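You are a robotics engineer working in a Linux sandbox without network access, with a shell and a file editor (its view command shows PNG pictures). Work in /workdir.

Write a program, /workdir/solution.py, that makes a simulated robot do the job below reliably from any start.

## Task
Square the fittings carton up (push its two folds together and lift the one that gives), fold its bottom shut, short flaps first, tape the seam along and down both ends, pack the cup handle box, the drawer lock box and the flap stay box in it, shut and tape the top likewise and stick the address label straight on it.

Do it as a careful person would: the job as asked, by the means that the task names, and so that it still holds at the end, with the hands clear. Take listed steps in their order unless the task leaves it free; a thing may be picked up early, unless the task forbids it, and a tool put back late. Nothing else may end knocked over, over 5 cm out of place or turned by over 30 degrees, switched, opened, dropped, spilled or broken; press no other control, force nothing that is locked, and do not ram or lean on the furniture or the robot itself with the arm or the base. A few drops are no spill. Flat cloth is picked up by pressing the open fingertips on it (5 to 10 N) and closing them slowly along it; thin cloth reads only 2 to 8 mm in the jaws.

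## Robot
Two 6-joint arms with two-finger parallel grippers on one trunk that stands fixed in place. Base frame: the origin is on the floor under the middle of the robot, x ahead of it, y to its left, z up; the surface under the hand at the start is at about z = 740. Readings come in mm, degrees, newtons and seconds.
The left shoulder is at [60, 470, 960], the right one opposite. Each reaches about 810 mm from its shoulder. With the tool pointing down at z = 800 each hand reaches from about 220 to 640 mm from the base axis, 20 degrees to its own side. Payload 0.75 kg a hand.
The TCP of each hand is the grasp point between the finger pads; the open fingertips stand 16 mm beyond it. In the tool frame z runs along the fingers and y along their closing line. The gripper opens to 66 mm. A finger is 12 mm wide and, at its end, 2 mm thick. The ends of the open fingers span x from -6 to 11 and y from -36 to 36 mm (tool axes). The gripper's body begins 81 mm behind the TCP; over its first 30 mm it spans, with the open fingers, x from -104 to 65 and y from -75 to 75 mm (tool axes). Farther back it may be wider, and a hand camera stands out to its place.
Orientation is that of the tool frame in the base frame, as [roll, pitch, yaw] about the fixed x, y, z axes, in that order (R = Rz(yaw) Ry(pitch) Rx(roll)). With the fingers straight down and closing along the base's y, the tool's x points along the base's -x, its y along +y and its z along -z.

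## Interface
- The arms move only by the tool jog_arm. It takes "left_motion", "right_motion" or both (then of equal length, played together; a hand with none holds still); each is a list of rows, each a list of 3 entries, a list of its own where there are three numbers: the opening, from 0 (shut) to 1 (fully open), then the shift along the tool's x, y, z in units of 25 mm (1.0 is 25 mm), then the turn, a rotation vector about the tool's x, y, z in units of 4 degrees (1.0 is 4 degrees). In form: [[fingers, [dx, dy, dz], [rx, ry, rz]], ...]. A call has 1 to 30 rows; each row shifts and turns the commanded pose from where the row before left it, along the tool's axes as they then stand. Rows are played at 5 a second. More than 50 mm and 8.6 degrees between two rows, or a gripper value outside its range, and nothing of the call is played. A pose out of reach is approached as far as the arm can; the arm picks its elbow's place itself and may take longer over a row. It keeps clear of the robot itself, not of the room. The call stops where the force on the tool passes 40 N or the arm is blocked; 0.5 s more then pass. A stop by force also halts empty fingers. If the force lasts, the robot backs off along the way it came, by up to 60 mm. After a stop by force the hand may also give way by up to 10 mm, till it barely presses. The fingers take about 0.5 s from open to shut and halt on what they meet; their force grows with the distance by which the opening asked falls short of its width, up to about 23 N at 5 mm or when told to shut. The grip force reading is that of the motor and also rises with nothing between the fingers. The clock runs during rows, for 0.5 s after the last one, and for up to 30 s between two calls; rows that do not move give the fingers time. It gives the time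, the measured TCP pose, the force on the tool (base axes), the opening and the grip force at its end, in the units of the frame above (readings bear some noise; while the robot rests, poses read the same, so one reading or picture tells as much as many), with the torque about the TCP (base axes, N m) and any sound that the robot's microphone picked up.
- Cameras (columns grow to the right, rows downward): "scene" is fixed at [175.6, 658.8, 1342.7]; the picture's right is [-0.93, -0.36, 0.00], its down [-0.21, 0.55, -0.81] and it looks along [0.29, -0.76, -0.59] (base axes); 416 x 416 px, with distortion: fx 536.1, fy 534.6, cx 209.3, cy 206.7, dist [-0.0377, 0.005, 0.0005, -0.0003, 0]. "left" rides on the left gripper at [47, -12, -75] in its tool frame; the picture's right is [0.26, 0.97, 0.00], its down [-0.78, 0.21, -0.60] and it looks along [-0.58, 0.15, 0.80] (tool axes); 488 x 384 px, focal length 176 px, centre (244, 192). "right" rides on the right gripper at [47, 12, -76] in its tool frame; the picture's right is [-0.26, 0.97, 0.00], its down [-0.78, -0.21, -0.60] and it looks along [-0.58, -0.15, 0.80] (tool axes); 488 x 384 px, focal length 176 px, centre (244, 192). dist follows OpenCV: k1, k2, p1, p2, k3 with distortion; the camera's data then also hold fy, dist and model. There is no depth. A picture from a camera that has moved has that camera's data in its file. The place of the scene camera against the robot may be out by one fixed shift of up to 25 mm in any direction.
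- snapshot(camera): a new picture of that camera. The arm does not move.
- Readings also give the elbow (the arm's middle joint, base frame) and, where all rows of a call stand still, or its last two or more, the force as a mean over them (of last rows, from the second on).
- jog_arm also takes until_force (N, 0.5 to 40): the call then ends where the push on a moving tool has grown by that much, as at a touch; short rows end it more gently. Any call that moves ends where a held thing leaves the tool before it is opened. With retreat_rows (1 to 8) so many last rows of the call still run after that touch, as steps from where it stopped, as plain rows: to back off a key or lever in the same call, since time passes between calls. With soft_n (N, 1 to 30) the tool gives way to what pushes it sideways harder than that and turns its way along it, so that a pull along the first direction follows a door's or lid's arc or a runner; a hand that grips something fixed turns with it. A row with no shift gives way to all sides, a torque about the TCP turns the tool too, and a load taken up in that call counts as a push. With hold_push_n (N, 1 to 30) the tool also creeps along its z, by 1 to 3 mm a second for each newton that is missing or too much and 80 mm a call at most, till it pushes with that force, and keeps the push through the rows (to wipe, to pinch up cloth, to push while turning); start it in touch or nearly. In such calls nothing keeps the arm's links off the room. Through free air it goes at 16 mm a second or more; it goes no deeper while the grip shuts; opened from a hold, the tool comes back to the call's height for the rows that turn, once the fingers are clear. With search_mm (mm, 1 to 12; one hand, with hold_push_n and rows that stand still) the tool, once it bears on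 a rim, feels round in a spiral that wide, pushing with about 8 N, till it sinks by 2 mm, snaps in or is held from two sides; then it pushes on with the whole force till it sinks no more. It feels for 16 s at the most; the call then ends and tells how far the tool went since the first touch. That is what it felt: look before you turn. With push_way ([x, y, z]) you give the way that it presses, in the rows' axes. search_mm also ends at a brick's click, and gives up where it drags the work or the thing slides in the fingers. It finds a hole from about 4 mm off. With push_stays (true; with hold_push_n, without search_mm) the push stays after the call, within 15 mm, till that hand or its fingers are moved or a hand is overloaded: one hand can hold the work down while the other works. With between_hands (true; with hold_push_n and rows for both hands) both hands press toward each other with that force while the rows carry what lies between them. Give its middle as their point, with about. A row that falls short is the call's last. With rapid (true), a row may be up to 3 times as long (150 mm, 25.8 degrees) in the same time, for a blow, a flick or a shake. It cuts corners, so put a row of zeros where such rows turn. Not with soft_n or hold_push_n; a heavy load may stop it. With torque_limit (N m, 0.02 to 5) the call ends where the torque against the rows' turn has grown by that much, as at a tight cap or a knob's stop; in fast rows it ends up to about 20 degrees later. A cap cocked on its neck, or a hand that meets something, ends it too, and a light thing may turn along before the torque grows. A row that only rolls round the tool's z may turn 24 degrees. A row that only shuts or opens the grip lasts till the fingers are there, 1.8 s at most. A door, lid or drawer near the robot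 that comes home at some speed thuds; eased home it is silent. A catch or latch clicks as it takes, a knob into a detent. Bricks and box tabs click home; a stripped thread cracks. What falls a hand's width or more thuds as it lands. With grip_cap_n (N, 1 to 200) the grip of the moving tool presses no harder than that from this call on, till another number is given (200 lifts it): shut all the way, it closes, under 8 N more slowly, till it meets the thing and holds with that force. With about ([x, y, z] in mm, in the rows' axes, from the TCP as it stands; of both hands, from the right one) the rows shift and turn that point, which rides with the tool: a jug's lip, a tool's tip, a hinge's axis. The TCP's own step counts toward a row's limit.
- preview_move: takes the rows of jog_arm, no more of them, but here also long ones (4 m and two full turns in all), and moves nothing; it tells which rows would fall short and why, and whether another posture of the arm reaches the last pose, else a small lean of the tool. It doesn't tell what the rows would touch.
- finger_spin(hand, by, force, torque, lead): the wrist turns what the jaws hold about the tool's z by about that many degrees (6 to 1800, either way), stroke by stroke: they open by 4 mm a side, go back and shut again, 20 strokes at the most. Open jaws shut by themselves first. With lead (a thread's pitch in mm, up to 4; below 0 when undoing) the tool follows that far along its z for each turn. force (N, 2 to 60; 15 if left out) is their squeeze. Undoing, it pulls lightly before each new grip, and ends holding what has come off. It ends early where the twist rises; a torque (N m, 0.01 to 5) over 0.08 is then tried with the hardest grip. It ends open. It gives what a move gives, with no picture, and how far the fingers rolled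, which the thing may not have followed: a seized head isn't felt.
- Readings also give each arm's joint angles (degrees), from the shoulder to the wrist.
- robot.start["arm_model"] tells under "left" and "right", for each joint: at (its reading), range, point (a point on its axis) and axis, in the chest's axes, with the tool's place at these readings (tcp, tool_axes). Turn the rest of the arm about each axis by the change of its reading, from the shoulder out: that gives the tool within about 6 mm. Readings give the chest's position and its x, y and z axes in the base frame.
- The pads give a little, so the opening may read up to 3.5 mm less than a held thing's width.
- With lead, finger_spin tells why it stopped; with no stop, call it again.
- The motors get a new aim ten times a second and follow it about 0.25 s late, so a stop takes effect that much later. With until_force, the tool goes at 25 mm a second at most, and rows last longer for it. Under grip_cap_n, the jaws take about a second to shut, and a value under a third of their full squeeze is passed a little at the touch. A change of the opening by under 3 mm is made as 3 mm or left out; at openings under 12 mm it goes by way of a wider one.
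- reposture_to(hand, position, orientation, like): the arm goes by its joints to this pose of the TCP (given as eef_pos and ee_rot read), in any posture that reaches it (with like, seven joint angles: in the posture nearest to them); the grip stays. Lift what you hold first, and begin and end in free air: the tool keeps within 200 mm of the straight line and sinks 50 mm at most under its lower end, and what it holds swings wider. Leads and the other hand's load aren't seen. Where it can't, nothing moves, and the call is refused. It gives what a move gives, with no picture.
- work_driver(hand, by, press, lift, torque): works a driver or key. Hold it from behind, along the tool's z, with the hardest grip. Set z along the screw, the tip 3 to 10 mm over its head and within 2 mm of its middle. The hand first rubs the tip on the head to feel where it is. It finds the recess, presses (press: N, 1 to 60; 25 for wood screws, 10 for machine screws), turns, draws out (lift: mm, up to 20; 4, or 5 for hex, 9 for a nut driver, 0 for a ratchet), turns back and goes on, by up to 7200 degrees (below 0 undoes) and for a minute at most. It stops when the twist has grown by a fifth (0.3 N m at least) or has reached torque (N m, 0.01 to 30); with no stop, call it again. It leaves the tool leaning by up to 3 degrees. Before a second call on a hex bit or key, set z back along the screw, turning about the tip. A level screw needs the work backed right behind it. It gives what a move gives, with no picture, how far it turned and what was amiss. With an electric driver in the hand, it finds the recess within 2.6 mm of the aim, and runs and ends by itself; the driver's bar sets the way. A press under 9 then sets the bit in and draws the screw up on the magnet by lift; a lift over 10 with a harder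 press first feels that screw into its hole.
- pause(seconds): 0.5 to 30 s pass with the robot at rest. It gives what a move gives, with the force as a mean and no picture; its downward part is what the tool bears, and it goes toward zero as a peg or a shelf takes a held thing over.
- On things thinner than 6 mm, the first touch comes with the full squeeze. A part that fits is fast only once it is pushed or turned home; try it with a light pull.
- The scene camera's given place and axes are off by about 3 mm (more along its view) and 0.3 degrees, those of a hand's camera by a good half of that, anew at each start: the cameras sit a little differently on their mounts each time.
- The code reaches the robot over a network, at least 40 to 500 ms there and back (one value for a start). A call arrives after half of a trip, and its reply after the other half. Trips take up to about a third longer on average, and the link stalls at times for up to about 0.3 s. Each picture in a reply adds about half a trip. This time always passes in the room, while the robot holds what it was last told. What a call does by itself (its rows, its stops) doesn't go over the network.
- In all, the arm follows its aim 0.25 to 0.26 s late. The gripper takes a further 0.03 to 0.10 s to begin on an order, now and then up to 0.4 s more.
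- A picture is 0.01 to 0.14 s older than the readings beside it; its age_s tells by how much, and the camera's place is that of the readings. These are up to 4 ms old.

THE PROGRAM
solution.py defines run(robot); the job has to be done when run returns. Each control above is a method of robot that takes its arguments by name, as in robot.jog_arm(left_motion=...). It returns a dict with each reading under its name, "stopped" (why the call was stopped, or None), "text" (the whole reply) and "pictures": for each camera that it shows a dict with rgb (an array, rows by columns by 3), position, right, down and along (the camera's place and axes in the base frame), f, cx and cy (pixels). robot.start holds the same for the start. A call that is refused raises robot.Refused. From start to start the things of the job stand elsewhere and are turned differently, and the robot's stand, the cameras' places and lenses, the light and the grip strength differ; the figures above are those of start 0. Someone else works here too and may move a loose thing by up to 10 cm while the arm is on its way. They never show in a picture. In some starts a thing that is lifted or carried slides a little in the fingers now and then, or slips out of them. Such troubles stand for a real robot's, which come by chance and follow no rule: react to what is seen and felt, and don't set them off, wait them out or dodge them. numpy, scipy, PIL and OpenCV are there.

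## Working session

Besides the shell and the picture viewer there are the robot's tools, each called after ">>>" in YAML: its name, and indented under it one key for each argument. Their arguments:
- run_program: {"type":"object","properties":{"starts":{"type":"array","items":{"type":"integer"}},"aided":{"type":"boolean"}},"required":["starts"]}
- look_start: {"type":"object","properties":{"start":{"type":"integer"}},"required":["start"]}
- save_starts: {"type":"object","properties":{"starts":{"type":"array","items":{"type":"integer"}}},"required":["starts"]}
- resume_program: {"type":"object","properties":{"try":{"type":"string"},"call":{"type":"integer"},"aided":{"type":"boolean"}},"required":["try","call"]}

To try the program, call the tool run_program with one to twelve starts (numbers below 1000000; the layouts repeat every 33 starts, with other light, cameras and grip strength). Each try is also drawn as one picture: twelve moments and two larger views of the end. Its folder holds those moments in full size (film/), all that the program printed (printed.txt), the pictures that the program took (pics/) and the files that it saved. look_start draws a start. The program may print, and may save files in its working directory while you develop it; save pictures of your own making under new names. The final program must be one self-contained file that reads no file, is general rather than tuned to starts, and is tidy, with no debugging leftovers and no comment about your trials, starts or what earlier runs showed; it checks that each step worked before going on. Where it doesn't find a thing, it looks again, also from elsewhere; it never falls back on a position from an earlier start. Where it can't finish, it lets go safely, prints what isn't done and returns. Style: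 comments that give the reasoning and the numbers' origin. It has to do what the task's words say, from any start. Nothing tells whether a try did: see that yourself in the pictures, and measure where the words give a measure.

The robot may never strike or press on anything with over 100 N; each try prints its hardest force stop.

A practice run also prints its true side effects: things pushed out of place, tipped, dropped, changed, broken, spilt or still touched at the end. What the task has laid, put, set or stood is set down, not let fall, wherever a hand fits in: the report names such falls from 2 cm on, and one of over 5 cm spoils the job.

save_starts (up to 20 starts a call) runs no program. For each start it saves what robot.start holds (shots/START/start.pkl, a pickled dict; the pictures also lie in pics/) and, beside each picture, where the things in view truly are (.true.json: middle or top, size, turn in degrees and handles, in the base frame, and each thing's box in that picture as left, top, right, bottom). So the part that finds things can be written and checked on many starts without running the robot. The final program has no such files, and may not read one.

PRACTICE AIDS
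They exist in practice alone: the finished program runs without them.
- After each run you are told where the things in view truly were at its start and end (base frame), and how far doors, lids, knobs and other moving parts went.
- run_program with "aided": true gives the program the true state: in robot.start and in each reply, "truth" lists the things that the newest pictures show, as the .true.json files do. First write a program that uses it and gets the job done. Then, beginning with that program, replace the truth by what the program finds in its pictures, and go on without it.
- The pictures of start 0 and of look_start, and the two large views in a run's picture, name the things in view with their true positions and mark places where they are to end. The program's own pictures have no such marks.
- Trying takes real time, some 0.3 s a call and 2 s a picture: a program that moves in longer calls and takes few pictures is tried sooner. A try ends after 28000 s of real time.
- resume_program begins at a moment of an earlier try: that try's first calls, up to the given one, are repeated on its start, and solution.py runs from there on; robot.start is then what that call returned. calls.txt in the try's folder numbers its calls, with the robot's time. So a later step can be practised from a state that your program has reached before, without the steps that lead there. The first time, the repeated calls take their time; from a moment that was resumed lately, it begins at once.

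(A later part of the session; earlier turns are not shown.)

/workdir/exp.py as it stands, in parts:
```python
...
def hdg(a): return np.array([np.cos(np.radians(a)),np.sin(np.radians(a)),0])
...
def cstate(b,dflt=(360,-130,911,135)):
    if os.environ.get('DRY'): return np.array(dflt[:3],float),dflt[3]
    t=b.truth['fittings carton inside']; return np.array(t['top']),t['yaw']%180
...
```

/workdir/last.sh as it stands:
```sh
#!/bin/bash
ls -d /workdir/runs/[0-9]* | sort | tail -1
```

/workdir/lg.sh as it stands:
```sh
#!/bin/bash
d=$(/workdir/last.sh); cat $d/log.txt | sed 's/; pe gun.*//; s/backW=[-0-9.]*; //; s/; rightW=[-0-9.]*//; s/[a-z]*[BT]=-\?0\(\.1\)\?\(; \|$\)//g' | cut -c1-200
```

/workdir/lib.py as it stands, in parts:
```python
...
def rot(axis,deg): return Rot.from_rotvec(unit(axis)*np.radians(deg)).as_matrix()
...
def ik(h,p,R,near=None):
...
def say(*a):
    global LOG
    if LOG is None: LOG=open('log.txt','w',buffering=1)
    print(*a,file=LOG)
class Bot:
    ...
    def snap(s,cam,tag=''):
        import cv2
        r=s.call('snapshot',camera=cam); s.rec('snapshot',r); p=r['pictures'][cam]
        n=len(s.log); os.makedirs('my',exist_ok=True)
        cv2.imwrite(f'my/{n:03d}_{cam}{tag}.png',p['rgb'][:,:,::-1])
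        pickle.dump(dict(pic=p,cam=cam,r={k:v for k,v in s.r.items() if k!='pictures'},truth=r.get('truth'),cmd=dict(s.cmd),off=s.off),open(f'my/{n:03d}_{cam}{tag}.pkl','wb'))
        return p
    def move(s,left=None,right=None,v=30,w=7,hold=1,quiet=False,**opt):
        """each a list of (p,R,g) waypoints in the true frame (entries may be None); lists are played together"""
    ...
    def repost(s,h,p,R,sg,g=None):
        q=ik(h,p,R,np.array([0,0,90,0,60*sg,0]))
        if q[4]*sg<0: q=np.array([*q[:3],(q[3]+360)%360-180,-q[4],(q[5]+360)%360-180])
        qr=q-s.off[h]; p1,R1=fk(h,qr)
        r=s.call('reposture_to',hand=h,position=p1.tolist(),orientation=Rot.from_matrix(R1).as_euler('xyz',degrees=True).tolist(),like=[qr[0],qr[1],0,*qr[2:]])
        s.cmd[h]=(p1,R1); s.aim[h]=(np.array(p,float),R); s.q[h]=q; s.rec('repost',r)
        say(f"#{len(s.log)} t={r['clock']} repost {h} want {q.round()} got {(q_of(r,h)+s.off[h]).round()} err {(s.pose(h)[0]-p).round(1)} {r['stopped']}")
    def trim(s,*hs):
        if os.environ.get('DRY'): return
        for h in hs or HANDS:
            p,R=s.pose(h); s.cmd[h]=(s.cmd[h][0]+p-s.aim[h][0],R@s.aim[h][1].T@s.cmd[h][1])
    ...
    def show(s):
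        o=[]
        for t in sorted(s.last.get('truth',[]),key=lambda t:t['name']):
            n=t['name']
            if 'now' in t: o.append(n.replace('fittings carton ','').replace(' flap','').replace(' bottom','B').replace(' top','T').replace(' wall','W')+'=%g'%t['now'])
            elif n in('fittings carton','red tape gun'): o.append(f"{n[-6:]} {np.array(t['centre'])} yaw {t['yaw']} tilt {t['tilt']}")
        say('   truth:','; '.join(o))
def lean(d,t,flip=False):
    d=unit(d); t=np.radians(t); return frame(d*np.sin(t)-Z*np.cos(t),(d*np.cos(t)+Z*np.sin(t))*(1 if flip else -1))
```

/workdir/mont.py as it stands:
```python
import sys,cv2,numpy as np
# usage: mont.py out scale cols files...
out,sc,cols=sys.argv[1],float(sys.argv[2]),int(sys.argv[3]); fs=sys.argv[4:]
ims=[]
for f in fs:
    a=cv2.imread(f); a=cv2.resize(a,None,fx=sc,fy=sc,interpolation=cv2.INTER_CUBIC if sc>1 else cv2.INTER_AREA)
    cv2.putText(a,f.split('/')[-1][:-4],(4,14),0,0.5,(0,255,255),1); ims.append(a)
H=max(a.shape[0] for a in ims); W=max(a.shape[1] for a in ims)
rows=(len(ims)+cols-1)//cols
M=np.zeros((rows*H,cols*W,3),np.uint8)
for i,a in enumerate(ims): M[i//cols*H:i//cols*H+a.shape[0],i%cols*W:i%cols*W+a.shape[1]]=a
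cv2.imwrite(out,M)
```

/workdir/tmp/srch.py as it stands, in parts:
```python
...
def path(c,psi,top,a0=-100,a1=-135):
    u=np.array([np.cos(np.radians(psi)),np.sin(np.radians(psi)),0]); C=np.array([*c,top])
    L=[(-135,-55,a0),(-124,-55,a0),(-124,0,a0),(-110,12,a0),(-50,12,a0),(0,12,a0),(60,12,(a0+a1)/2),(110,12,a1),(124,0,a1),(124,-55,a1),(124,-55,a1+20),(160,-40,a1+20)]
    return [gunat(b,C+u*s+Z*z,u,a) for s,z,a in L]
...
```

>>> resume_program:
  try: "runs/045_start27"
  call: 148
  aided: true

```text
start 27: the program ran to its end; ended at 399 s after 21 calls; force stops 0; side effects: none; picture: runs/048_start27/film.png
truly, at the start (base frame, mm): fittings carton middle [380.0, -155.0, 742.0], turned -90.0 degrees; cup handle box middle [277.0, 168.0, 761.0], turned 119.0 degrees; fittings carton inside top [335.0, -155.0, 818.0], turned -90.0 degrees; drawer lock box middle [398.0, 225.0, 760.0], turned -78.0 degrees; flap stay box middle [404.0, 70.0, 757.0], turned -167.0 degrees; address label middle [505.0, 140.0, 815.0], turned -90.0 degrees; fittings carton back wall middle [380.0, -305.0, 751.0], turned to 178.0 degrees (shut 90.0, open 0.0); fittings carton back bottom flap middle [291.0, -305.0, 751.0], turned to 0.0 degrees (shut 90.0, open 0.0); fittings carton left wall middle [380.0, -120.0, 748.0], turned to 2.0 degrees (shut 90.0, open 0.0); fittings carton front bottom flap middle [291.0, -155.0, 742.0], turned to 0.0 degrees (shut 90.0, open 0.0); fittings carton left bottom flap middle [295.0, -120.0, 748.0], turned to 0.0 degrees (shut 90.0, open 0.0); fittings carton back top flap middle [469.0, -305.0, 751.0], turned to 0.0 degrees (shut 90.0, open 0.0); fittings carton front top flap middle [469.0, -155.0, 742.0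], turned to 0.0 degrees (shut 90.0, open 0.0); fittings carton left top flap middle [465.0, -120.0, 748.0], turned to 0.0 degrees (shut 90.0, open 0.0); label feeder middle [531.0, 140.0, 777.0], turned -90.0 degrees; leaflet middle [739.0, -230.0, 873.0], turned -90.0 degrees
truly, at the end (base frame, mm): fittings carton middle [378.0, -22.0, 792.0], turned -92.0 degrees; cup handle box middle [252.0, 399.0, 761.0], turned 90.0 degrees; fittings carton inside top [301.0, -20.0, 748.0], turned -92.0 degrees; drawer lock box middle [448.0, 346.0, 760.0], turned 1.0 degrees; flap stay box middle [339.0, 347.0, 757.0], turned -180.0 degrees; address label middle [505.0, 140.0, 815.0], turned -90.0 degrees; fittings carton right top flap middle [298.0, -132.0, 877.0], turned to 1.4 degrees (shut 90.0, open 0.0); fittings carton left top flap middle [304.0, 89.0, 877.0], turned to 1.4 degrees (shut 90.0, open 0.0); fittings carton right wall middle [298.0, -133.0, 792.0], turned to 88.6 degrees (shut 90.0, open 0.0); fittings carton left wall middle [304.0, 90.0, 792.0], turned to 88.6 degrees (shut 90.0, open 0.0); fittings carton back top flap middle [224.0, -21.0, 881.0], turned to 0.6 degrees (shut 90.0, open 0.0); fittings carton front top flap middle [378.0, -22.0, 881.0], turned to 0.1 degrees (shut 90.0, open 0.0); fittings carton right bottom flap middle [298.0, -95.0, 746.0], turned to 89.9 degrees (shut 90.0, open 0.0); fittings carton left bottom flap middle [304.0, 52.0, 746.0], turned to 89.9 degrees (shut 90.0, open 0.0); fittings carton back wall middle [224.0, -21.0, 792.0], turned to 91.4 degrees (shut 90.0, open 0.0); label feeder middle [531.0, 140.0, 777.0], turned -90.0 degrees
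truly, parts that move: fittings carton back wall turns from 90 (shut) to 0 (open) degrees: 178 at the start, 91.4 to 178 on the way, 91.4 at the end; fittings carton back bottom flap turns from 90 (shut) to 0 (open) degrees: 0 at the start, 0 to 90.3 on the way, 90.1 at the end; fittings carton left wall turns from 90 (shut) to 0 (open) degrees: 2 at the start, 2 to 88.6 on the way, 88.6 at the end; fittings carton front bottom flap turns from 90 (shut) to 0 (open) degrees: 0 at the start, 0 to 90.3 on the way, 90.2 at the end; fittings carton left bottom flap turns from 90 (shut) to 0 (open) degrees: 0 at the start, 0 to 90 on the way, 89.9 at the end; fittings carton back top flap turns from 90 (shut) to 0 (open) degrees: 0 at the start, 0 to 0.7 on the way, 0.6 at the end; fittings carton front top flap turns from 90 (shut) to 0 (open) degrees: 0 at the start, -0.2 to 2.1 on the way, 0.1 at the end; fittings carton left top flap turns from 90 (shut) to 0 (open) degrees: 0 at the start, 0 to 1.4 on the way, 1.4 at the end
```

```bash
cd /workdir; ./lg.sh
```

```text
#149 t=359.4 repost left want [ 80.  10. 118.  88. -27. -69.] got [ 80.  12. 117.  88. -27. -69.] err [  0.2   0.2 -14. ] None
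#150 t=360.5 repost right want [  12.   40.   66.   49.  105. -122.] got [  12.   41.   66.   48.  105. -122.] err [ 0.6  0.  -4.3] None
#151 t=362.0 l [248.  -8. 876.] err [-1.4  5.  -9. ] a1.4 F [-1.  2.  0.] o 65.9 | r [ 450. -226.  876.] err [-2.3 -1.1 -7. ] a1.2 F [-0. -1.  0.] o 65.9
#152 t=363.6 l [262. -24. 876.] err [-0.3 -2.8  2.4] a0.7 F [-9. 12.  0.] o 65.9 | r [ 436. -210.  876.] err [ 1.4 -2.5 -0.7] a0.4 F [14. -7. -2.] o 65.9
#153 t=367.4 l [310. -21. 875.] err [ 3.6 -2.   2.7] a0.7 F [-1. 12.  1.] o 65.9 | r [ 310. -279.  875.] err [ 2.7 -1.8  1. ] a0.7 F [  2. -10.  -4.] o 65.9
#154 t=368.9 l [310.   6. 875.] err [-0.8 -3.5  1. ] a0.2 F [ 2. -3. -2.] o 65.9 | r [ 310. -306.  875.] err [-1.4  0.5  2.5] a0.9 F [-1.  0.  0.] o 65.9
   truth: carton [ 277. -154.  866.] yaw -88.0 tilt 90; backB=90.3; frontB=90.3; frontT=1; leftB=90; leftW=88.6; rightB=90; 
[ 353. -151.  911.] 92.0
#156 t=372.7 l [353.   5. 866.] err [ 0.4 -3.   1.6] a0.6 F [-2.  1.  1.] o 65.9 | r [ 353. -307.  866.] err [1.5 0.  1.3] a0.7 F [-2.  1.  2.] o 65.9
#157 t=374.2 l [353. -23. 866.] err [2.2 0.7 0.9] a0.2 F [-3. 18.  5.] o 65.9 | r [ 353. -279.  866.] err [ 2.3 -1.7 -2.8] a0.5 F [  1. -16.  -1.] o 65.9
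#158 t=380.2 l [310. -23. 833.] err [ 1.3 -0.8  3.4] a0.6 F [-0. 12.  1.] o 65.9 | r [ 310. -277.  833.] err [ 3.2 -3.3 -0.2] a0.9 F [  2. -14.  -1.] o 65.9
  !! reach right 1 q5min 75 [  -0.   35.  140.   88.   75. -174.]
#159 t=381.4 l [310. -23. 821.] err [-0.6  0.   2.3] a0.2 F [-2. 18.  3.] o 65.9 | r [ 310. -277.  821.] err [ 2.2 -2.8 -0.1] a0.9 F [ -2. -16.   1.] o 65.9
   truth: carton [ 311. -150.  743.] yaw -90.0 tilt 1; backB=90.2; backT=0.7; frontB=90.2; leftB=89.9; leftW=88.6; rightB=89.9; 
  !! reach right 1 q5min 75 [  -6.   35.  139.   82.   76. -174.]
#160 t=383.0 l [310.   5. 821.] err [-1.8 -0.2 -0.8] a0.3 F [ 1. -3. -4.] o 65.9 | r [ 310. -305.  821.] err [-0.7  0.6 -0.7] a0.2 F [-3.  0.  1.] o 65.9
   truth: carton [ 311. -150.  742.] yaw -91.0 tilt 0; backB=90.2; backT=0.7; frontB=90.2; leftB=89.9; leftW=88.6; rightB=89.9; 
{'name': 'fittings carton', 'centre': [311.0, -150.0, 742.0], 'size': [220.0, 101.0, 4.0], 'yaw': -91.0, 'tilt': 0, 'foot_top_z': [740.0, 744.0]}
#162 t=386.5 l [331.   6. 842.] err [ 2.1 -0.4  1.5] a0.3 F [-1. -0.  1.] o 65.9 | r [ 331. -306.  842.] err [2.2 0.2 0.5] a0.3 F [ 0. -0.  2.] o 65.9
#163 t=388.1 l [331. -22. 842.] err [-3.3 -0.1 -0.1] a0.5 F [-5. 21.  6.] o 65.5 | r [ 331. -278.  842.] err [ 1.6 -3.   0.6] a0.9 F [  2. -17.   2.] o 65.9
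#164 t=393.9 l [275. 107. 833.] err [3.4 0.3 2.3] a0.7 F [ 1. 11. -4.] o 65.9 | r [ 275. -147.  833.] err [ 2.6 -2.1  2.9] a0.6 F [  1. -13.   1.] o 65.9
#165 t=395.0 l [275. 107. 821.] err [0.2 0.6 0.9] a0.1 F [-1. 14.  2.] o 65.9 | r [ 275. -147.  821.] err [-1.  -2.   0.1] a0.5 F [ -1. -13.   2.] o 65.9
   truth: carton [378. -22. 792.] yaw -92.0 tilt 90; backB=90.2; backT=0.6; frontB=90.2; leftB=89.9; leftT=1.4; leftW=88.6; rightB=89.9; rightT=1.4
#166 t=396.6 l [275. 135. 821.] err [-2.1 -0.6 -0.7] a0.5 F [ 2. -1. -4.] o 65.9 | r [ 275. -175.  821.] err [-3.5 -0.6 -2.5] a0.8 F [ 2.  0. -4.] o 65.9
   truth: carton [378. -22. 792.] yaw -92.0 tilt 90; backB=90.1; backT=0.6; frontB=90.2; leftB=89.9; leftT=1.4; leftW=88.6; rightB=89.9; rightT=1.4
#168 t=398.9 l [ 300.  190. 1012.] err [-2.6  2.4 -3.3] a0.2 F [ 1. -0. -2.] o 65.9 | r [ 300. -230. 1012.] err [-4.  -2.7 -3.6] a0.6 F [-0.  1. -2.] o 65.9
   truth: carton [378. -22. 792.] yaw -92.0 tilt 90; backT=0.6; leftB=89.9; leftT=1.4; leftW=88.6; rightB=89.9; rightT=1.4
```

View /workdir/runs/048_start27/film.png

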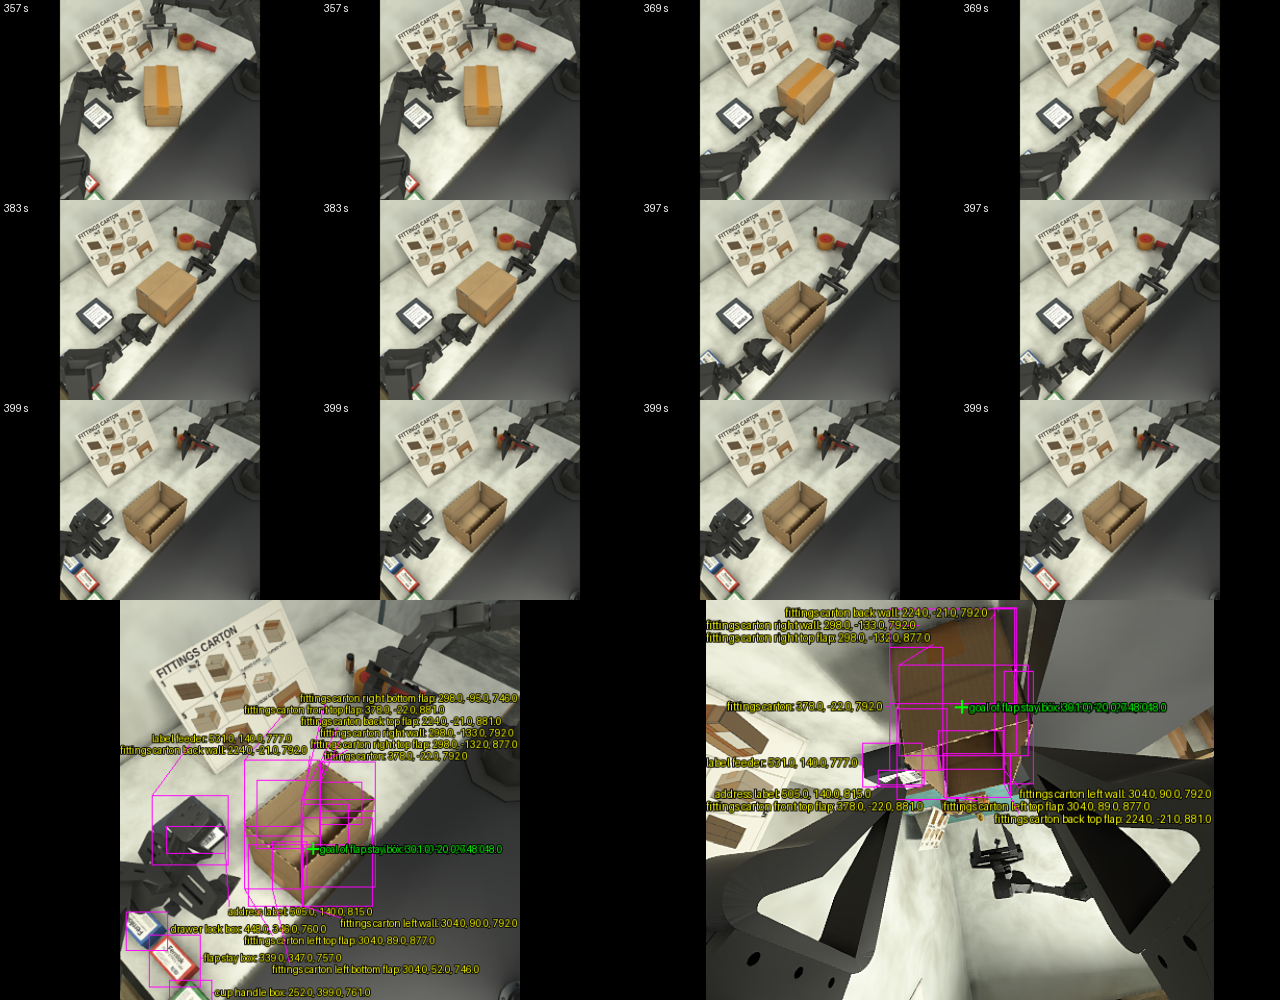

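```bash
cd /workdir
cat >> exp.py <<'E'
BOX={'cup handle box':(100,55,42),'drawer lock box':(85,52,40),'flap stay box':(90,45,35)}
def pack(b,name,c,psi,uu,nn,e,lam,zf,roll=0):
    L,W,H=BOX[name]; t=b.truth[name]; p=np.array(t['centre']); d=hdg(t['yaw']); p[2]=740+H-4
    d=min((d,-d),key=lambda d:abs(ik('left',p,lean(d,0))[5]-30)); R=lean(d,0); p=p+d*e
    b.move(left=[(p+Z*200,R,1.0),(p+Z*50,R)],quiet=True); b.trim('left'); b.move(left=(p,R),v=15); b.move(left=(p,R,0.0),hold=4,grip_cap_n=200)
    u=hdg(psi); n=hdg(psi-90); R2=rot(n,roll)@lean(n,lam); q=np.r_[c[:2],0]+u*uu+n*nn
    z=zf+(L/2+e)*np.sin(np.radians(lam))+(H-4)*np.cos(np.radians(lam))
    b.move(left=[(p+Z*60,R),(q+Z*990+u*220,R2),(q+Z*990,R2)],quiet=True); b.trim('left'); b.snap('left')
    b.move(left=(q+Z*(z+40),R2),v=15); b.snap('left');  b.move(left=(q+Z*z,R2),v=6,hold=2); b.snap('scene'); b.show(); say('   held',b.truth[name]['centre'],b.truth[name]['tilt'])
    b.move(left=(q+Z*z,R2,(W+8)/66),hold=3); b.move(left=(q+Z*960,R2),v=20); b.snap('left'); b.show(); t=b.truth[name]; say('   set',t['centre'],t['yaw'],t['tilt'])
    b.move(left=(q+Z*990+u*200,R2),quiet=True)
E
cat > solution.py <<'E'
import sys; sys.path.insert(0,'/workdir')
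from exp import *
def run(robot):
    b=Bot(robot,'048',169)
    b.snap('scene'); c,psi=cstate(b,(301,-20,748,88))
    b.move(right=(np.array([300,-330,1000.]),None))
    b.repost('left',np.array([380,250,1000.]),lean(X,0),1)
    pack(b,'drawer lock box',c,psi,-24,36,28,20,747)
    pack(b,'flap stay box',c,psi,29,36,28,20,747)
    pack(b,'cup handle box',c,psi,0,12,10,0,787)
E
python3 dry.py 27 048 169; tail -3 runs/048_start27/calls.txt | cut -c1-200
```

```text
dry lines 32
167 396.7 s snapshot
168 398.9 s jog_arm
169 399.0 s snapshot
```

>>> resume_program:
  try: "runs/048_start27"
  call: 169
  aided: true

```text
start 27: the program ran to its end; ended at 474 s after 42 calls; force stops 0; side effects: none; picture: runs/049_start27/film.png
truly, at the start (base frame, mm): fittings carton middle [380.0, -155.0, 742.0], turned -90.0 degrees; cup handle box middle [277.0, 168.0, 761.0], turned 119.0 degrees; fittings carton inside top [335.0, -155.0, 818.0], turned -90.0 degrees; drawer lock box middle [398.0, 225.0, 760.0], turned -78.0 degrees; flap stay box middle [404.0, 70.0, 757.0], turned -167.0 degrees; address label middle [505.0, 140.0, 815.0], turned -90.0 degrees; fittings carton back wall middle [380.0, -305.0, 751.0], turned to 178.0 degrees (shut 90.0, open 0.0); fittings carton back bottom flap middle [291.0, -305.0, 751.0], turned to 0.0 degrees (shut 90.0, open 0.0); fittings carton left wall middle [380.0, -120.0, 748.0], turned to 2.0 degrees (shut 90.0, open 0.0); fittings carton front bottom flap middle [291.0, -155.0, 742.0], turned to 0.0 degrees (shut 90.0, open 0.0); fittings carton left bottom flap middle [295.0, -120.0, 748.0], turned to 0.0 degrees (shut 90.0, open 0.0); fittings carton back top flap middle [469.0, -305.0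, 751.0], turned to 0.0 degrees (shut 90.0, open 0.0); fittings carton front top flap middle [469.0, -155.0, 742.0], turned to 0.0 degrees (shut 90.0, open 0.0); fittings carton left top flap middle [465.0, -120.0, 748.0], turned to 0.0 degrees (shut 90.0, open 0.0); label feeder middle [531.0, 140.0, 777.0], turned -90.0 degrees; leaflet middle [739.0, -230.0, 873.0], turned -90.0 degrees
truly, at the end (base frame, mm): fittings carton middle [372.0, 14.0, 792.0], turned -96.0 degrees; cup handle box middle [305.0, -30.0, 808.0], turned -2.0 degrees; fittings carton inside top [295.0, 22.0, 748.0], turned -96.0 degrees; drawer lock box middle [312.0, -13.0, 767.0], turned -22.0 degrees; flap stay box middle [334.0, 179.0, 757.0], turned 178.0 degrees; address label middle [505.0, 140.0, 815.0], turned -90.0 degrees; fittings carton left top flap middle [304.0, 109.0, 870.0], turned to 35.3 degrees (shut 90.0, open 0.0); fittings carton left wall middle [306.0, 131.0, 792.0], turned to 88.6 degrees (shut 90.0, open 0.0); fittings carton front top flap middle [372.0, 14.0, 881.0], turned to 0.1 degrees (shut 90.0, open 0.0); fittings carton back top flap middle [219.0, 26.0, 881.0], turned to 0.6 degrees (shut 90.0, open 0.0); fittings carton left bottom flap middle [303.0, 93.0, 746.0], turned to 89.9 degrees (shut 90.0, open 0.0); fittings carton right top flap middle [285.0, -91.0, 877.0], turned to 0.1 degrees (shut 90.0, open 0.0); fittings carton back wall middle [219.0, 26.0, 792.0], turned to 91.4 degrees (shut 90.0, open 0.0); fittings carton front bottom flap middle [334.0, 18.0, 742.0], turned to 90.2 degrees (shut 90.0, open 0.0); fittings carton back bottom flap middle [257.0, 22.0, 742.0], turned to 90.1 degrees (shut 90.0, open 0.0); label feeder middle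 [531.0, 140.0, 777.0], turned -90.0 degrees
truly, parts that move: fittings carton back wall turns from 90 (shut) to 0 (open) degrees: 178 at the start, 91.4 to 178 on the way, 91.4 at the end; fittings carton back bottom flap turns from 90 (shut) to 0 (open) degrees: 0 at the start, 0 to 90.3 on the way, 90.1 at the end; fittings carton left wall turns from 90 (shut) to 0 (open) degrees: 2 at the start, 2 to 88.6 on the way, 88.6 at the end; fittings carton front bottom flap turns from 90 (shut) to 0 (open) degrees: 0 at the start, 0 to 90.3 on the way, 90.2 at the end; fittings carton left bottom flap turns from 90 (shut) to 0 (open) degrees: 0 at the start, 0 to 90 on the way, 89.9 at the end; fittings carton back top flap turns from 90 (shut) to 0 (open) degrees: 0 at the start, 0 to 0.7 on the way, 0.6 at the end; fittings carton front top flap turns from 90 (shut) to 0 (open) degrees: 0 at the start, -0.2 to 2.1 on the way, 0.1 at the end; fittings carton left top flap turns from 90 (shut) to 0 (open) degrees: 0 at the start, 0 to 67.7 on the way, 35.3 at the end
```

```bash
cd /workdir; ./lg.sh; ls $(./last.sh)/my/*.png
```

```text
#171 t=400.7 r [ 300. -330. 1000.] err [-3.5 -1.3 -2.7] a0.4 F [ 3.  1. -0.] o 65.9
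#172 t=404.3 repost left want [35.  6. 94. -0. 80. 35.] got [35.  7. 94. -0. 80. 35.] err [-2.6  1.7 -6.1] None
#174 t=408.6 l [476. 346. 776.] err [-0.3 -0.5 -0.6] a0.2 F [0. 1. 2.] o 65.9
#175 t=410.4 l [476. 346. 776.] err [-0.3 -0.3 -0.8] a0.2 F [1. 0. 5.] o 51.5
#178 t=417.9 l [336. -45. 845.] err [-0.7 -1.4  0.8] a0.5 F [ 0. -0. -0.] o 51.5
#180 t=420.4 l [336. -45. 805.] err [ 0.3 -1.   0.7] a0.5 F [ 1. -1. -0.] o 51.5
   truth: carton [378. -22. 792.] yaw -92.0 tilt 90; backB=90.1; backT=0.6; frontB=90.2; leftB=89.9; leftT=1.4; leftW=88.6; rightB=89.9; rightT=1.4
   held [314.0, -45.0, 783.0] 20
#182 t=422.0 l [336. -45. 805.] err [ 0.7 -0.7  0.4] a0.5 F [ 0. -2.  1.] o 60.5
#183 t=424.4 l [336. -45. 960.] err [-1.   0.3  1. ] a0.5 F [ 0.  2. -2.] o 60.5
   truth: carton [378. -22. 792.] yaw -92.0 tilt 90; backB=90.1; backT=0.6; frontB=90.2; leftT=1.4; leftW=88.6; rightB=89.9; rightT=1.4
   set [319.0, -44.0, 766.0] -4.0 5
#187 t=431.4 l [367. 347. 771.] err [-0.7 -1.   0.2] a0.6 F [0. 0. 2.] o 65.9
#188 t=433.2 l [367. 347. 771.] err [-0.8 -0.9 -0.2] a0.5 F [-0. -0.  8.] o 44.5
  STOP stopped in row 13 (left hand): the held thing left the tool; the commanded pose is now the measured one
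   {'heard': 'thud'}
#191 t=440.4 l [338.   8. 841.] err [ 1.1 -3.   5.7] a0.7 F [0. 0. 4.] o 0.0
#193 t=442.9 l [338.   8. 801.] err [-1.4 -4.7  5.3] a1.1 F [ 0. -3.  5.] o 0.0
   truth: carton [372.  12. 792.] yaw -96.0 tilt 90; backB=90.1; frontB=90.2; leftB=89.9; leftT=67.1; leftW=88.6; rightB=89.9; rightT=1.3
   held [334.0, 179.0, 757.0] 0
#195 t=444.8 l [338.   8. 801.] err [-1.8 -4.3  4.5] a1.3 F [ 0. -3.  5.] o 52.6
#196 t=447.1 l [338.   8. 960.] err [-0.6 -0.3 -1.5] a0.3 F [ 1. -1. -2.] o 53.0
   truth: carton [372.  14. 792.] yaw -96.0 tilt 90; backT=0.6; frontB=90.2; leftB=89.9; leftT=35.3; leftW=88.6; rightB=89.9; rightT=1.3
   set [334.0, 179.0, 757.0] 178.0 0
#200 t=455.6 l [252. 409. 778.] err [ 0.1 -0.2  0.3] a0.4 F [ 1. -1.  2.] o 65.9
#201 t=457.3 l [252. 409. 778.] err [-0.4 -0.2 -0.3] a0.2 F [ 1. -0.  6.] o 54.6
#204 t=465.6 l [313. -20. 865.] err [-0.4  0.3  1. ] a0.4 F [ 1. -0. -1.] o 54.6
#206 t=468.1 l [313. -20. 825.] err [ 0.8 -5.7 13.2] a1.7 F [-2.  2. 10.] o 54.6
   truth: carton [372.  14. 792.] yaw -96.0 tilt 90; backB=90.1; backT=0.6; frontB=90.2; leftB=89.9; leftT=35.3; rightB=89.9; rightT=-1.3
   held [305.0, -26.0, 823.0] 2
#208 t=469.6 l [313. -20. 825.] err [ 0.9 -6.7 13.2] a2.0 F [-0. -1. 11.] o 63.6
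#209 t=471.8 l [313. -20. 960.] err [-0.5  0.6  5.7] a0.3 F [-1.  4. -2.] o 63.6
   truth: carton [372.  14. 792.] yaw -96.0 tilt 90; backB=90.1; backT=0.6; frontB=90.2; leftT=35.3; leftW=88.6; rightB=89.8; 
   set [305.0, -30.0, 808.0] -2.0 0
/workdir/runs/049_start27/my/170_scene.png
/workdir/runs/049_start27/my/177_left.png
/workdir/runs/049_start27/my/179_left.png
/workdir/runs/049_start27/my/181_scene.png
/workdir/runs/049_start27/my/184_left.png
/workdir/runs/049_start27/my/190_left.png
/workdir/runs/049_start27/my/192_left.png
/workdir/runs/049_start27/my/194_scene.png
/workdir/runs/049_start27/my/197_left.png
/workdir/runs/049_start27/my/203_left.png
/workdir/runs/049_start27/my/205_left.png
/workdir/runs/049_start27/my/207_scene.png
/workdir/runs/049_start27/my/210_left.png
```

```bash
cd /workdir; d=runs/049_start27/my; python3 mont.py tmp/m.png 1 3 $d/177_left.png $d/179_left.png $d/184_left.png $d/181_scene.png $d/203_left.png $d/210_left.png; head -12 runs/049_start27/log.txt >/dev/null; grep -n "jog\|snap" runs/049_start27/calls.txt | sed -n 183,190p
```

```text
193:193 442.9 s jog_arm
194:194 442.9 s snapshot
195:195 444.8 s jog_arm
196:196 447.1 s jog_arm
197:197 447.2 s snapshot
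198:198 449.4 s jog_arm
199:199 454.0 s jog_arm
200:200 455.6 s jog_arm
```

View /workdir/tmp/m.png

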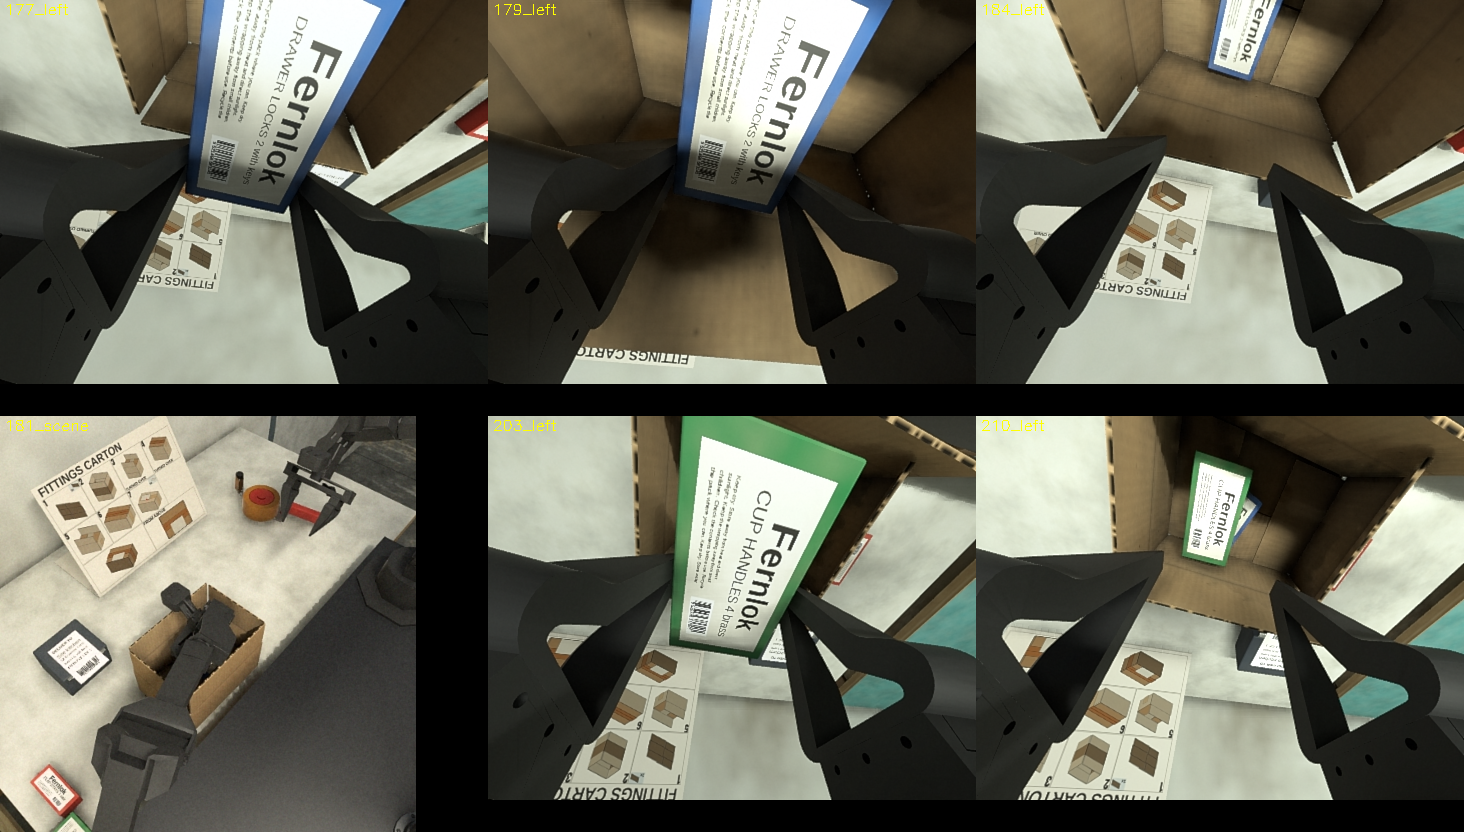

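```bash
cd /workdir; for r in 020 022 023 024 027 030 032 034 045; do echo "## $r"; tail -n +4 runs/${r}_*/solution.py; done
```

```text
## 020
    b=Bot(robot)
    park(b,'flap stay box',(340,350),0)
    park(b,'drawer lock box',(450,350),0)
    park(b,'cup handle box',(250,400),90)
    A=square(b,380,-45)
    b.snap('scene')
    overbend(b,380,A)
    b.snap('scene')
    c,th=carton(b); c=c+Z*75
    both=lambda L,**k: b.move(**{h:[clamp_pose(h,*a) for a in L] for h in HANDS},**k)
    both([(c+Z*120,0,30,160)]); both([(c,0,15,135)],v=15); both([(c,0,15,102)],v=5,hold=2); b.show()
    both([(c+Z*90,0,15,102)],v=12); b.show()
    S=np.array([340,-150,867.])
    both([(S+Z*40,a,15,102) for a in range(0,91,15)],v=12,w=4); b.show()
    both([(S,90,15,102)],v=6); b.show()
    both([(S,90,15,145)],v=8); b.show(); b.snap('scene')
    both([(S+Z*100,60,15,170),(S+Z*200,0,50,170)]); b.snap('scene'); b.show()
## 022
    b=Bot(robot,'020',23)
    def go(*L,**k):
        W=[squeeze(b,380,-277,*a) for a in L]; b.move(left=[w[0] for w in W],right=[w[1] for w in W],**k); b.show()
    for a in ((104,6,33),(112,12,22),(122,17,12),(132,21,6),(137,22,5,8)): go(a,v=8,w=4)
    b.snap('scene')
    for a in ((125,15,14),(112,7,28),(100,1,38),(90,0,40,0),(84,0,40,-10)): go(a,v=8,w=4)
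    b.move(left=(b.aim['left'][0]+[0,40,60],None),right=(b.aim['right'][0]+[0,-40,20],None)); b.show()
    b.snap('scene')
    c,th=carton(b); c=c+Z*75
    both=lambda L,**k: b.move(**{h:[clamp_pose(h,*a) for a in L] for h in HANDS},**k)
    both([(c+Z*30,0,25,150)]); both([(c,0,15,135)],v=15); both([(c,0,15,102)],v=5,hold=2); b.show()
    both([(c+Z*90,0,15,102)],v=12); b.show()
    S=np.array([340,-150,867.])
    both([(S+Z*40,a,15,102) for a in range(0,91,15)],v=12,w=4); b.show()
    both([(S,90,15,102)],v=6); b.show()
    both([(S,90,15,145)],v=8); b.show(); b.snap('scene')
    both([(S+Z*100,60,15,170),(S+Z*200,0,50,170)]); b.snap('scene'); b.show()
## 023
    b=Bot(robot,'022',47)
    both=lambda L,**k: b.move(**{h:[clamp_pose(h,*a) for a in L] for h in HANDS},quiet=True,**k)
    S=np.array([342,-148,870.])
    both([(S,0,20,150)])
    for T in (0.5,5,25):
        both([(S,0,15,100)],v=6); b.show(); b.pause(T); both([(S,0,15,135)],v=6,hold=3); say('held',T); b.show()
    b.pause(10); b.show()
    both([(S+Z*60,0,15,150),(S+Z*180,0,15,150)])
    R=frame(-Z,-Y)
    b.move(right=([470,-290,1080],frame(X,Z),0.0),left=([380,-140,1100],lean(-Y,54+36)),hold=3); b.snap('left')
    b.move(right=([470,-290,1080],frame(X,-Y),0.0),hold=3); b.snap('left')
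    b.move(right=([470,-290,1080],frame(X,-Y),1.0),hold=3); b.snap('left')
## 024
    b=Bot(robot,'023',58)
    both=lambda f,L,**k: b.move(**{h:[f(h,*a) for a in L] for h in HANDS},**k)
    S=np.array([347,-149,870.]); u=unit([0.035,1,0])
    both(clamp_pose,[(S+Z*100,0,30,175)],quiet=True)
    fl=lambda h,a,r=48,off=4: flap_pose(h,S,u,a,r,off=off)
    both(fl,[(0,55,40)],quiet=True); b.snap('scene'); b.snap('left')
    both(fl,[(0,55,15)]+[(a,) for a in range(15,61,15)],v=10); b.show()
    both(fl,[(30,),(0,55,15)],v=10,hold=3,quiet=True); b.show()
    for top in (90,115,135):
        both(fl,[(a,) for a in np.linspace(15,top,8)],v=10); b.show()
        if top==135: b.snap('scene')
        both(fl,[(a,) for a in np.linspace(top,15,8)],v=12,hold=3,quiet=True); b.show()
    b.pause(10); b.snap('scene'); b.show()
## 027
    b=Bot(robot,'024',73)
    b.move(left=(b.aim['left'][0]+[0,60,90],None),right=(b.aim['right'][0]+[0,0,90],None)); b.trim()
    c=np.array([352,-150,978.]); T=np.array([355,-115,978.])
    def pin(c,psi,dz=0,g=None):
        n=hdg(psi-90); return c-n*77+Z*dz,best_down('right',c-n*77,psi-90),g
    b.move(right=[pin(c,89,70,0.6),pin(c,89,45)]); b.trim('right'); b.move(right=pin(c,89),v=15); b.move(right=pin(c,89,0,0.0),hold=3,grip_cap_n=200)
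    b.move(right=[pin(c+(T-c)*k/6,89+46*k/6,0.5) for k in range(1,7)],v=15,w=5); b.move(right=pin(T,135,0,0.5),hold=3); b.move(right=pin(T,135,70)); b.snap('scene'); b.show()
    c,psi=cstate(b,(355,-115,911,135)); u=hdg(psi); n=hdg(psi-90); say(c,psi)
    RR={'left':lean(-Y,45),'right':lean(Y,45)}
    lf=lambda h,a,r=55,off=4: flap2(c,-SG[h]*n,77,917,a,RR[h],r,off)
    both(b,lf,[(0,125,30),(0,55,30)]); b.trim(); b.snap('scene')
    for A in ((0,10,20),(30,40,50),(60,70,80),(90,)):
        both(b,lf,[(a,) for a in A],v=8); b.show()
    b.snap('scene')
    both(b,lf,[(a,) for a in (70,50,30,15)],v=10); b.snap('scene'); b.show()
## 030
    b=Bot(robot,'027',81)
    c,psi=cstate(b,(355,-115,911,135)); u=hdg(psi); n=hdg(psi-90); say(c,psi)
    def cr(h,depth,gap,outer=121,ln=15,out=0):
        s=-SG[h]; R=rot(-s*np.cross(u,Z),out)@lean(-s*n,ln); return tip(np.array([c[0],c[1],915-depth])+u*s*(outer-gap/2)-s*n*15,R),R,gap/66
    both(b,cr,[(-100,48,121,25,30),(-45,48,121,20,10),(-35,48)]); b.trim()
    both(b,cr,[(0,48),(35,48)],v=8); b.show()
    both(b,cr,[(35,30,116),(35,17,113)],v=4,hold=3); b.show()
    both(b,cr,[(35,48),(35,48),(-35,48),(-100,48,121,25,30)],v=10); b.snap('scene'); b.show()
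    c,psi=cstate(b,(355,-115,911,135)); u=hdg(psi); n=hdg(psi-90); say(c,psi)
    RR={'left':lean(-Y,45),'right':lean(Y,45)}
    def lf(h,a,f=0,r=55,off=4):
        o=-SG[h]*n; return flap2(c,o,77,917,a,RR[h],r,off)+(-f*(o*np.cos(np.radians(a))+Z*np.sin(np.radians(a))),)
    both(b,lf,[(0,0,125,30),(0,0,55,30)]); b.trim()
    for A in ((0,10,20),(30,40,50),(60,70,80),(90,)):
        both(b,lf,[(a,min(4,a/8)) for a in A],v=8); b.show()
    b.snap('scene')
    both(b,lf,[(a,) for a in (70,50,30,15)],v=10); b.snap('scene'); b.show()
## 032
    b=Bot(robot,'030',87)
    c,psi=cstate(b,(355,-115,911,135)); u=hdg(psi); n=hdg(psi-90); say(c,psi)
    RR={'left':lean(-Y,45),'right':lean(Y,45)}; ex={'left':0,'right':0}
    def lf(h,a,f=0,r=62,off=4):
        o=-SG[h]*n; return flap2(c,o,77,917,a,RR[h],r,off)+(-f*(o*np.cos(np.radians(a))+Z*np.sin(np.radians(a)))-o*ex[h],)
    both(b,lf,[(0,0,125,30),(0,0,62,30)]); b.trim()
    for a,f in ((0,0),(10,6.5),(18,7.5),(27,7.5),(38,7.5),(50,7.5),(63,7.5),(77,7.5),(90,8)):
        both(b,lf,[(a,f,64-a/10)],v=6); b.show()
        ex['left']+=0.14*(b.pose('left')[0]-b.aim['left'][0])@n; say(ex)
    b.snap('scene'); ex['left']=0
    both(b,lf,[(90,5,55),(75,4,55),(60,2,55),(40,0,55,8),(30,0,70,40)],v=10); b.snap('scene'); b.show()
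## 034
    b=Bot(robot,'033',100)
    c,psi=cstate(b,(355,-115,911,135)); u=hdg(psi); n=hdg(psi-90); say(c,psi); C=np.array([c[0],c[1],920.5])
    b.move(right=(np.array([350,-500,1000.]),lean(X,0),1.0))
    drag_gun(b,(315,-599),10,(400,-620),10); b.snap('right'); say(b.truth['red tape gun'])
    grab_gun2(b,H=np.array([400,-620,769.])); gun2(b,'right')
    b.move(right=[gunat(b,[480,-540,790],hdg(330),-80),gunat(b,[440,-480,800],hdg(30),-90),gunat(b,[450,-400,830],hdg(90),-90),gunat(b,C-u*170-Z*55,u,-90)],w=6); b.trim(); gun2(b,'scene'); b.snap('right'); b.snap('left')
    say(b.q)
## 045
    b=Bot(robot,'034',121)
    c,psi=np.array([349,-117]),133; u=hdg(psi); n=hdg(psi-90); C=np.array([c[0],c[1],920.5])
    tape(b,c,psi,920.5)
    put_gun(b); b.snap('right'); say(b.truth['red tape gun']); b.trim('right')
    R=lean(u,35)
    b.move(right=[(np.array([450,-400,1000.]),lean(Y,10)),(tip(C-u*190+Z*30,R),R)],left=(None,None,1.0)); b.snap('right')
    c,psi=cstate(b,(349,-117,911,133))
    flip(b,c[:2],psi,(300,0),90)
```

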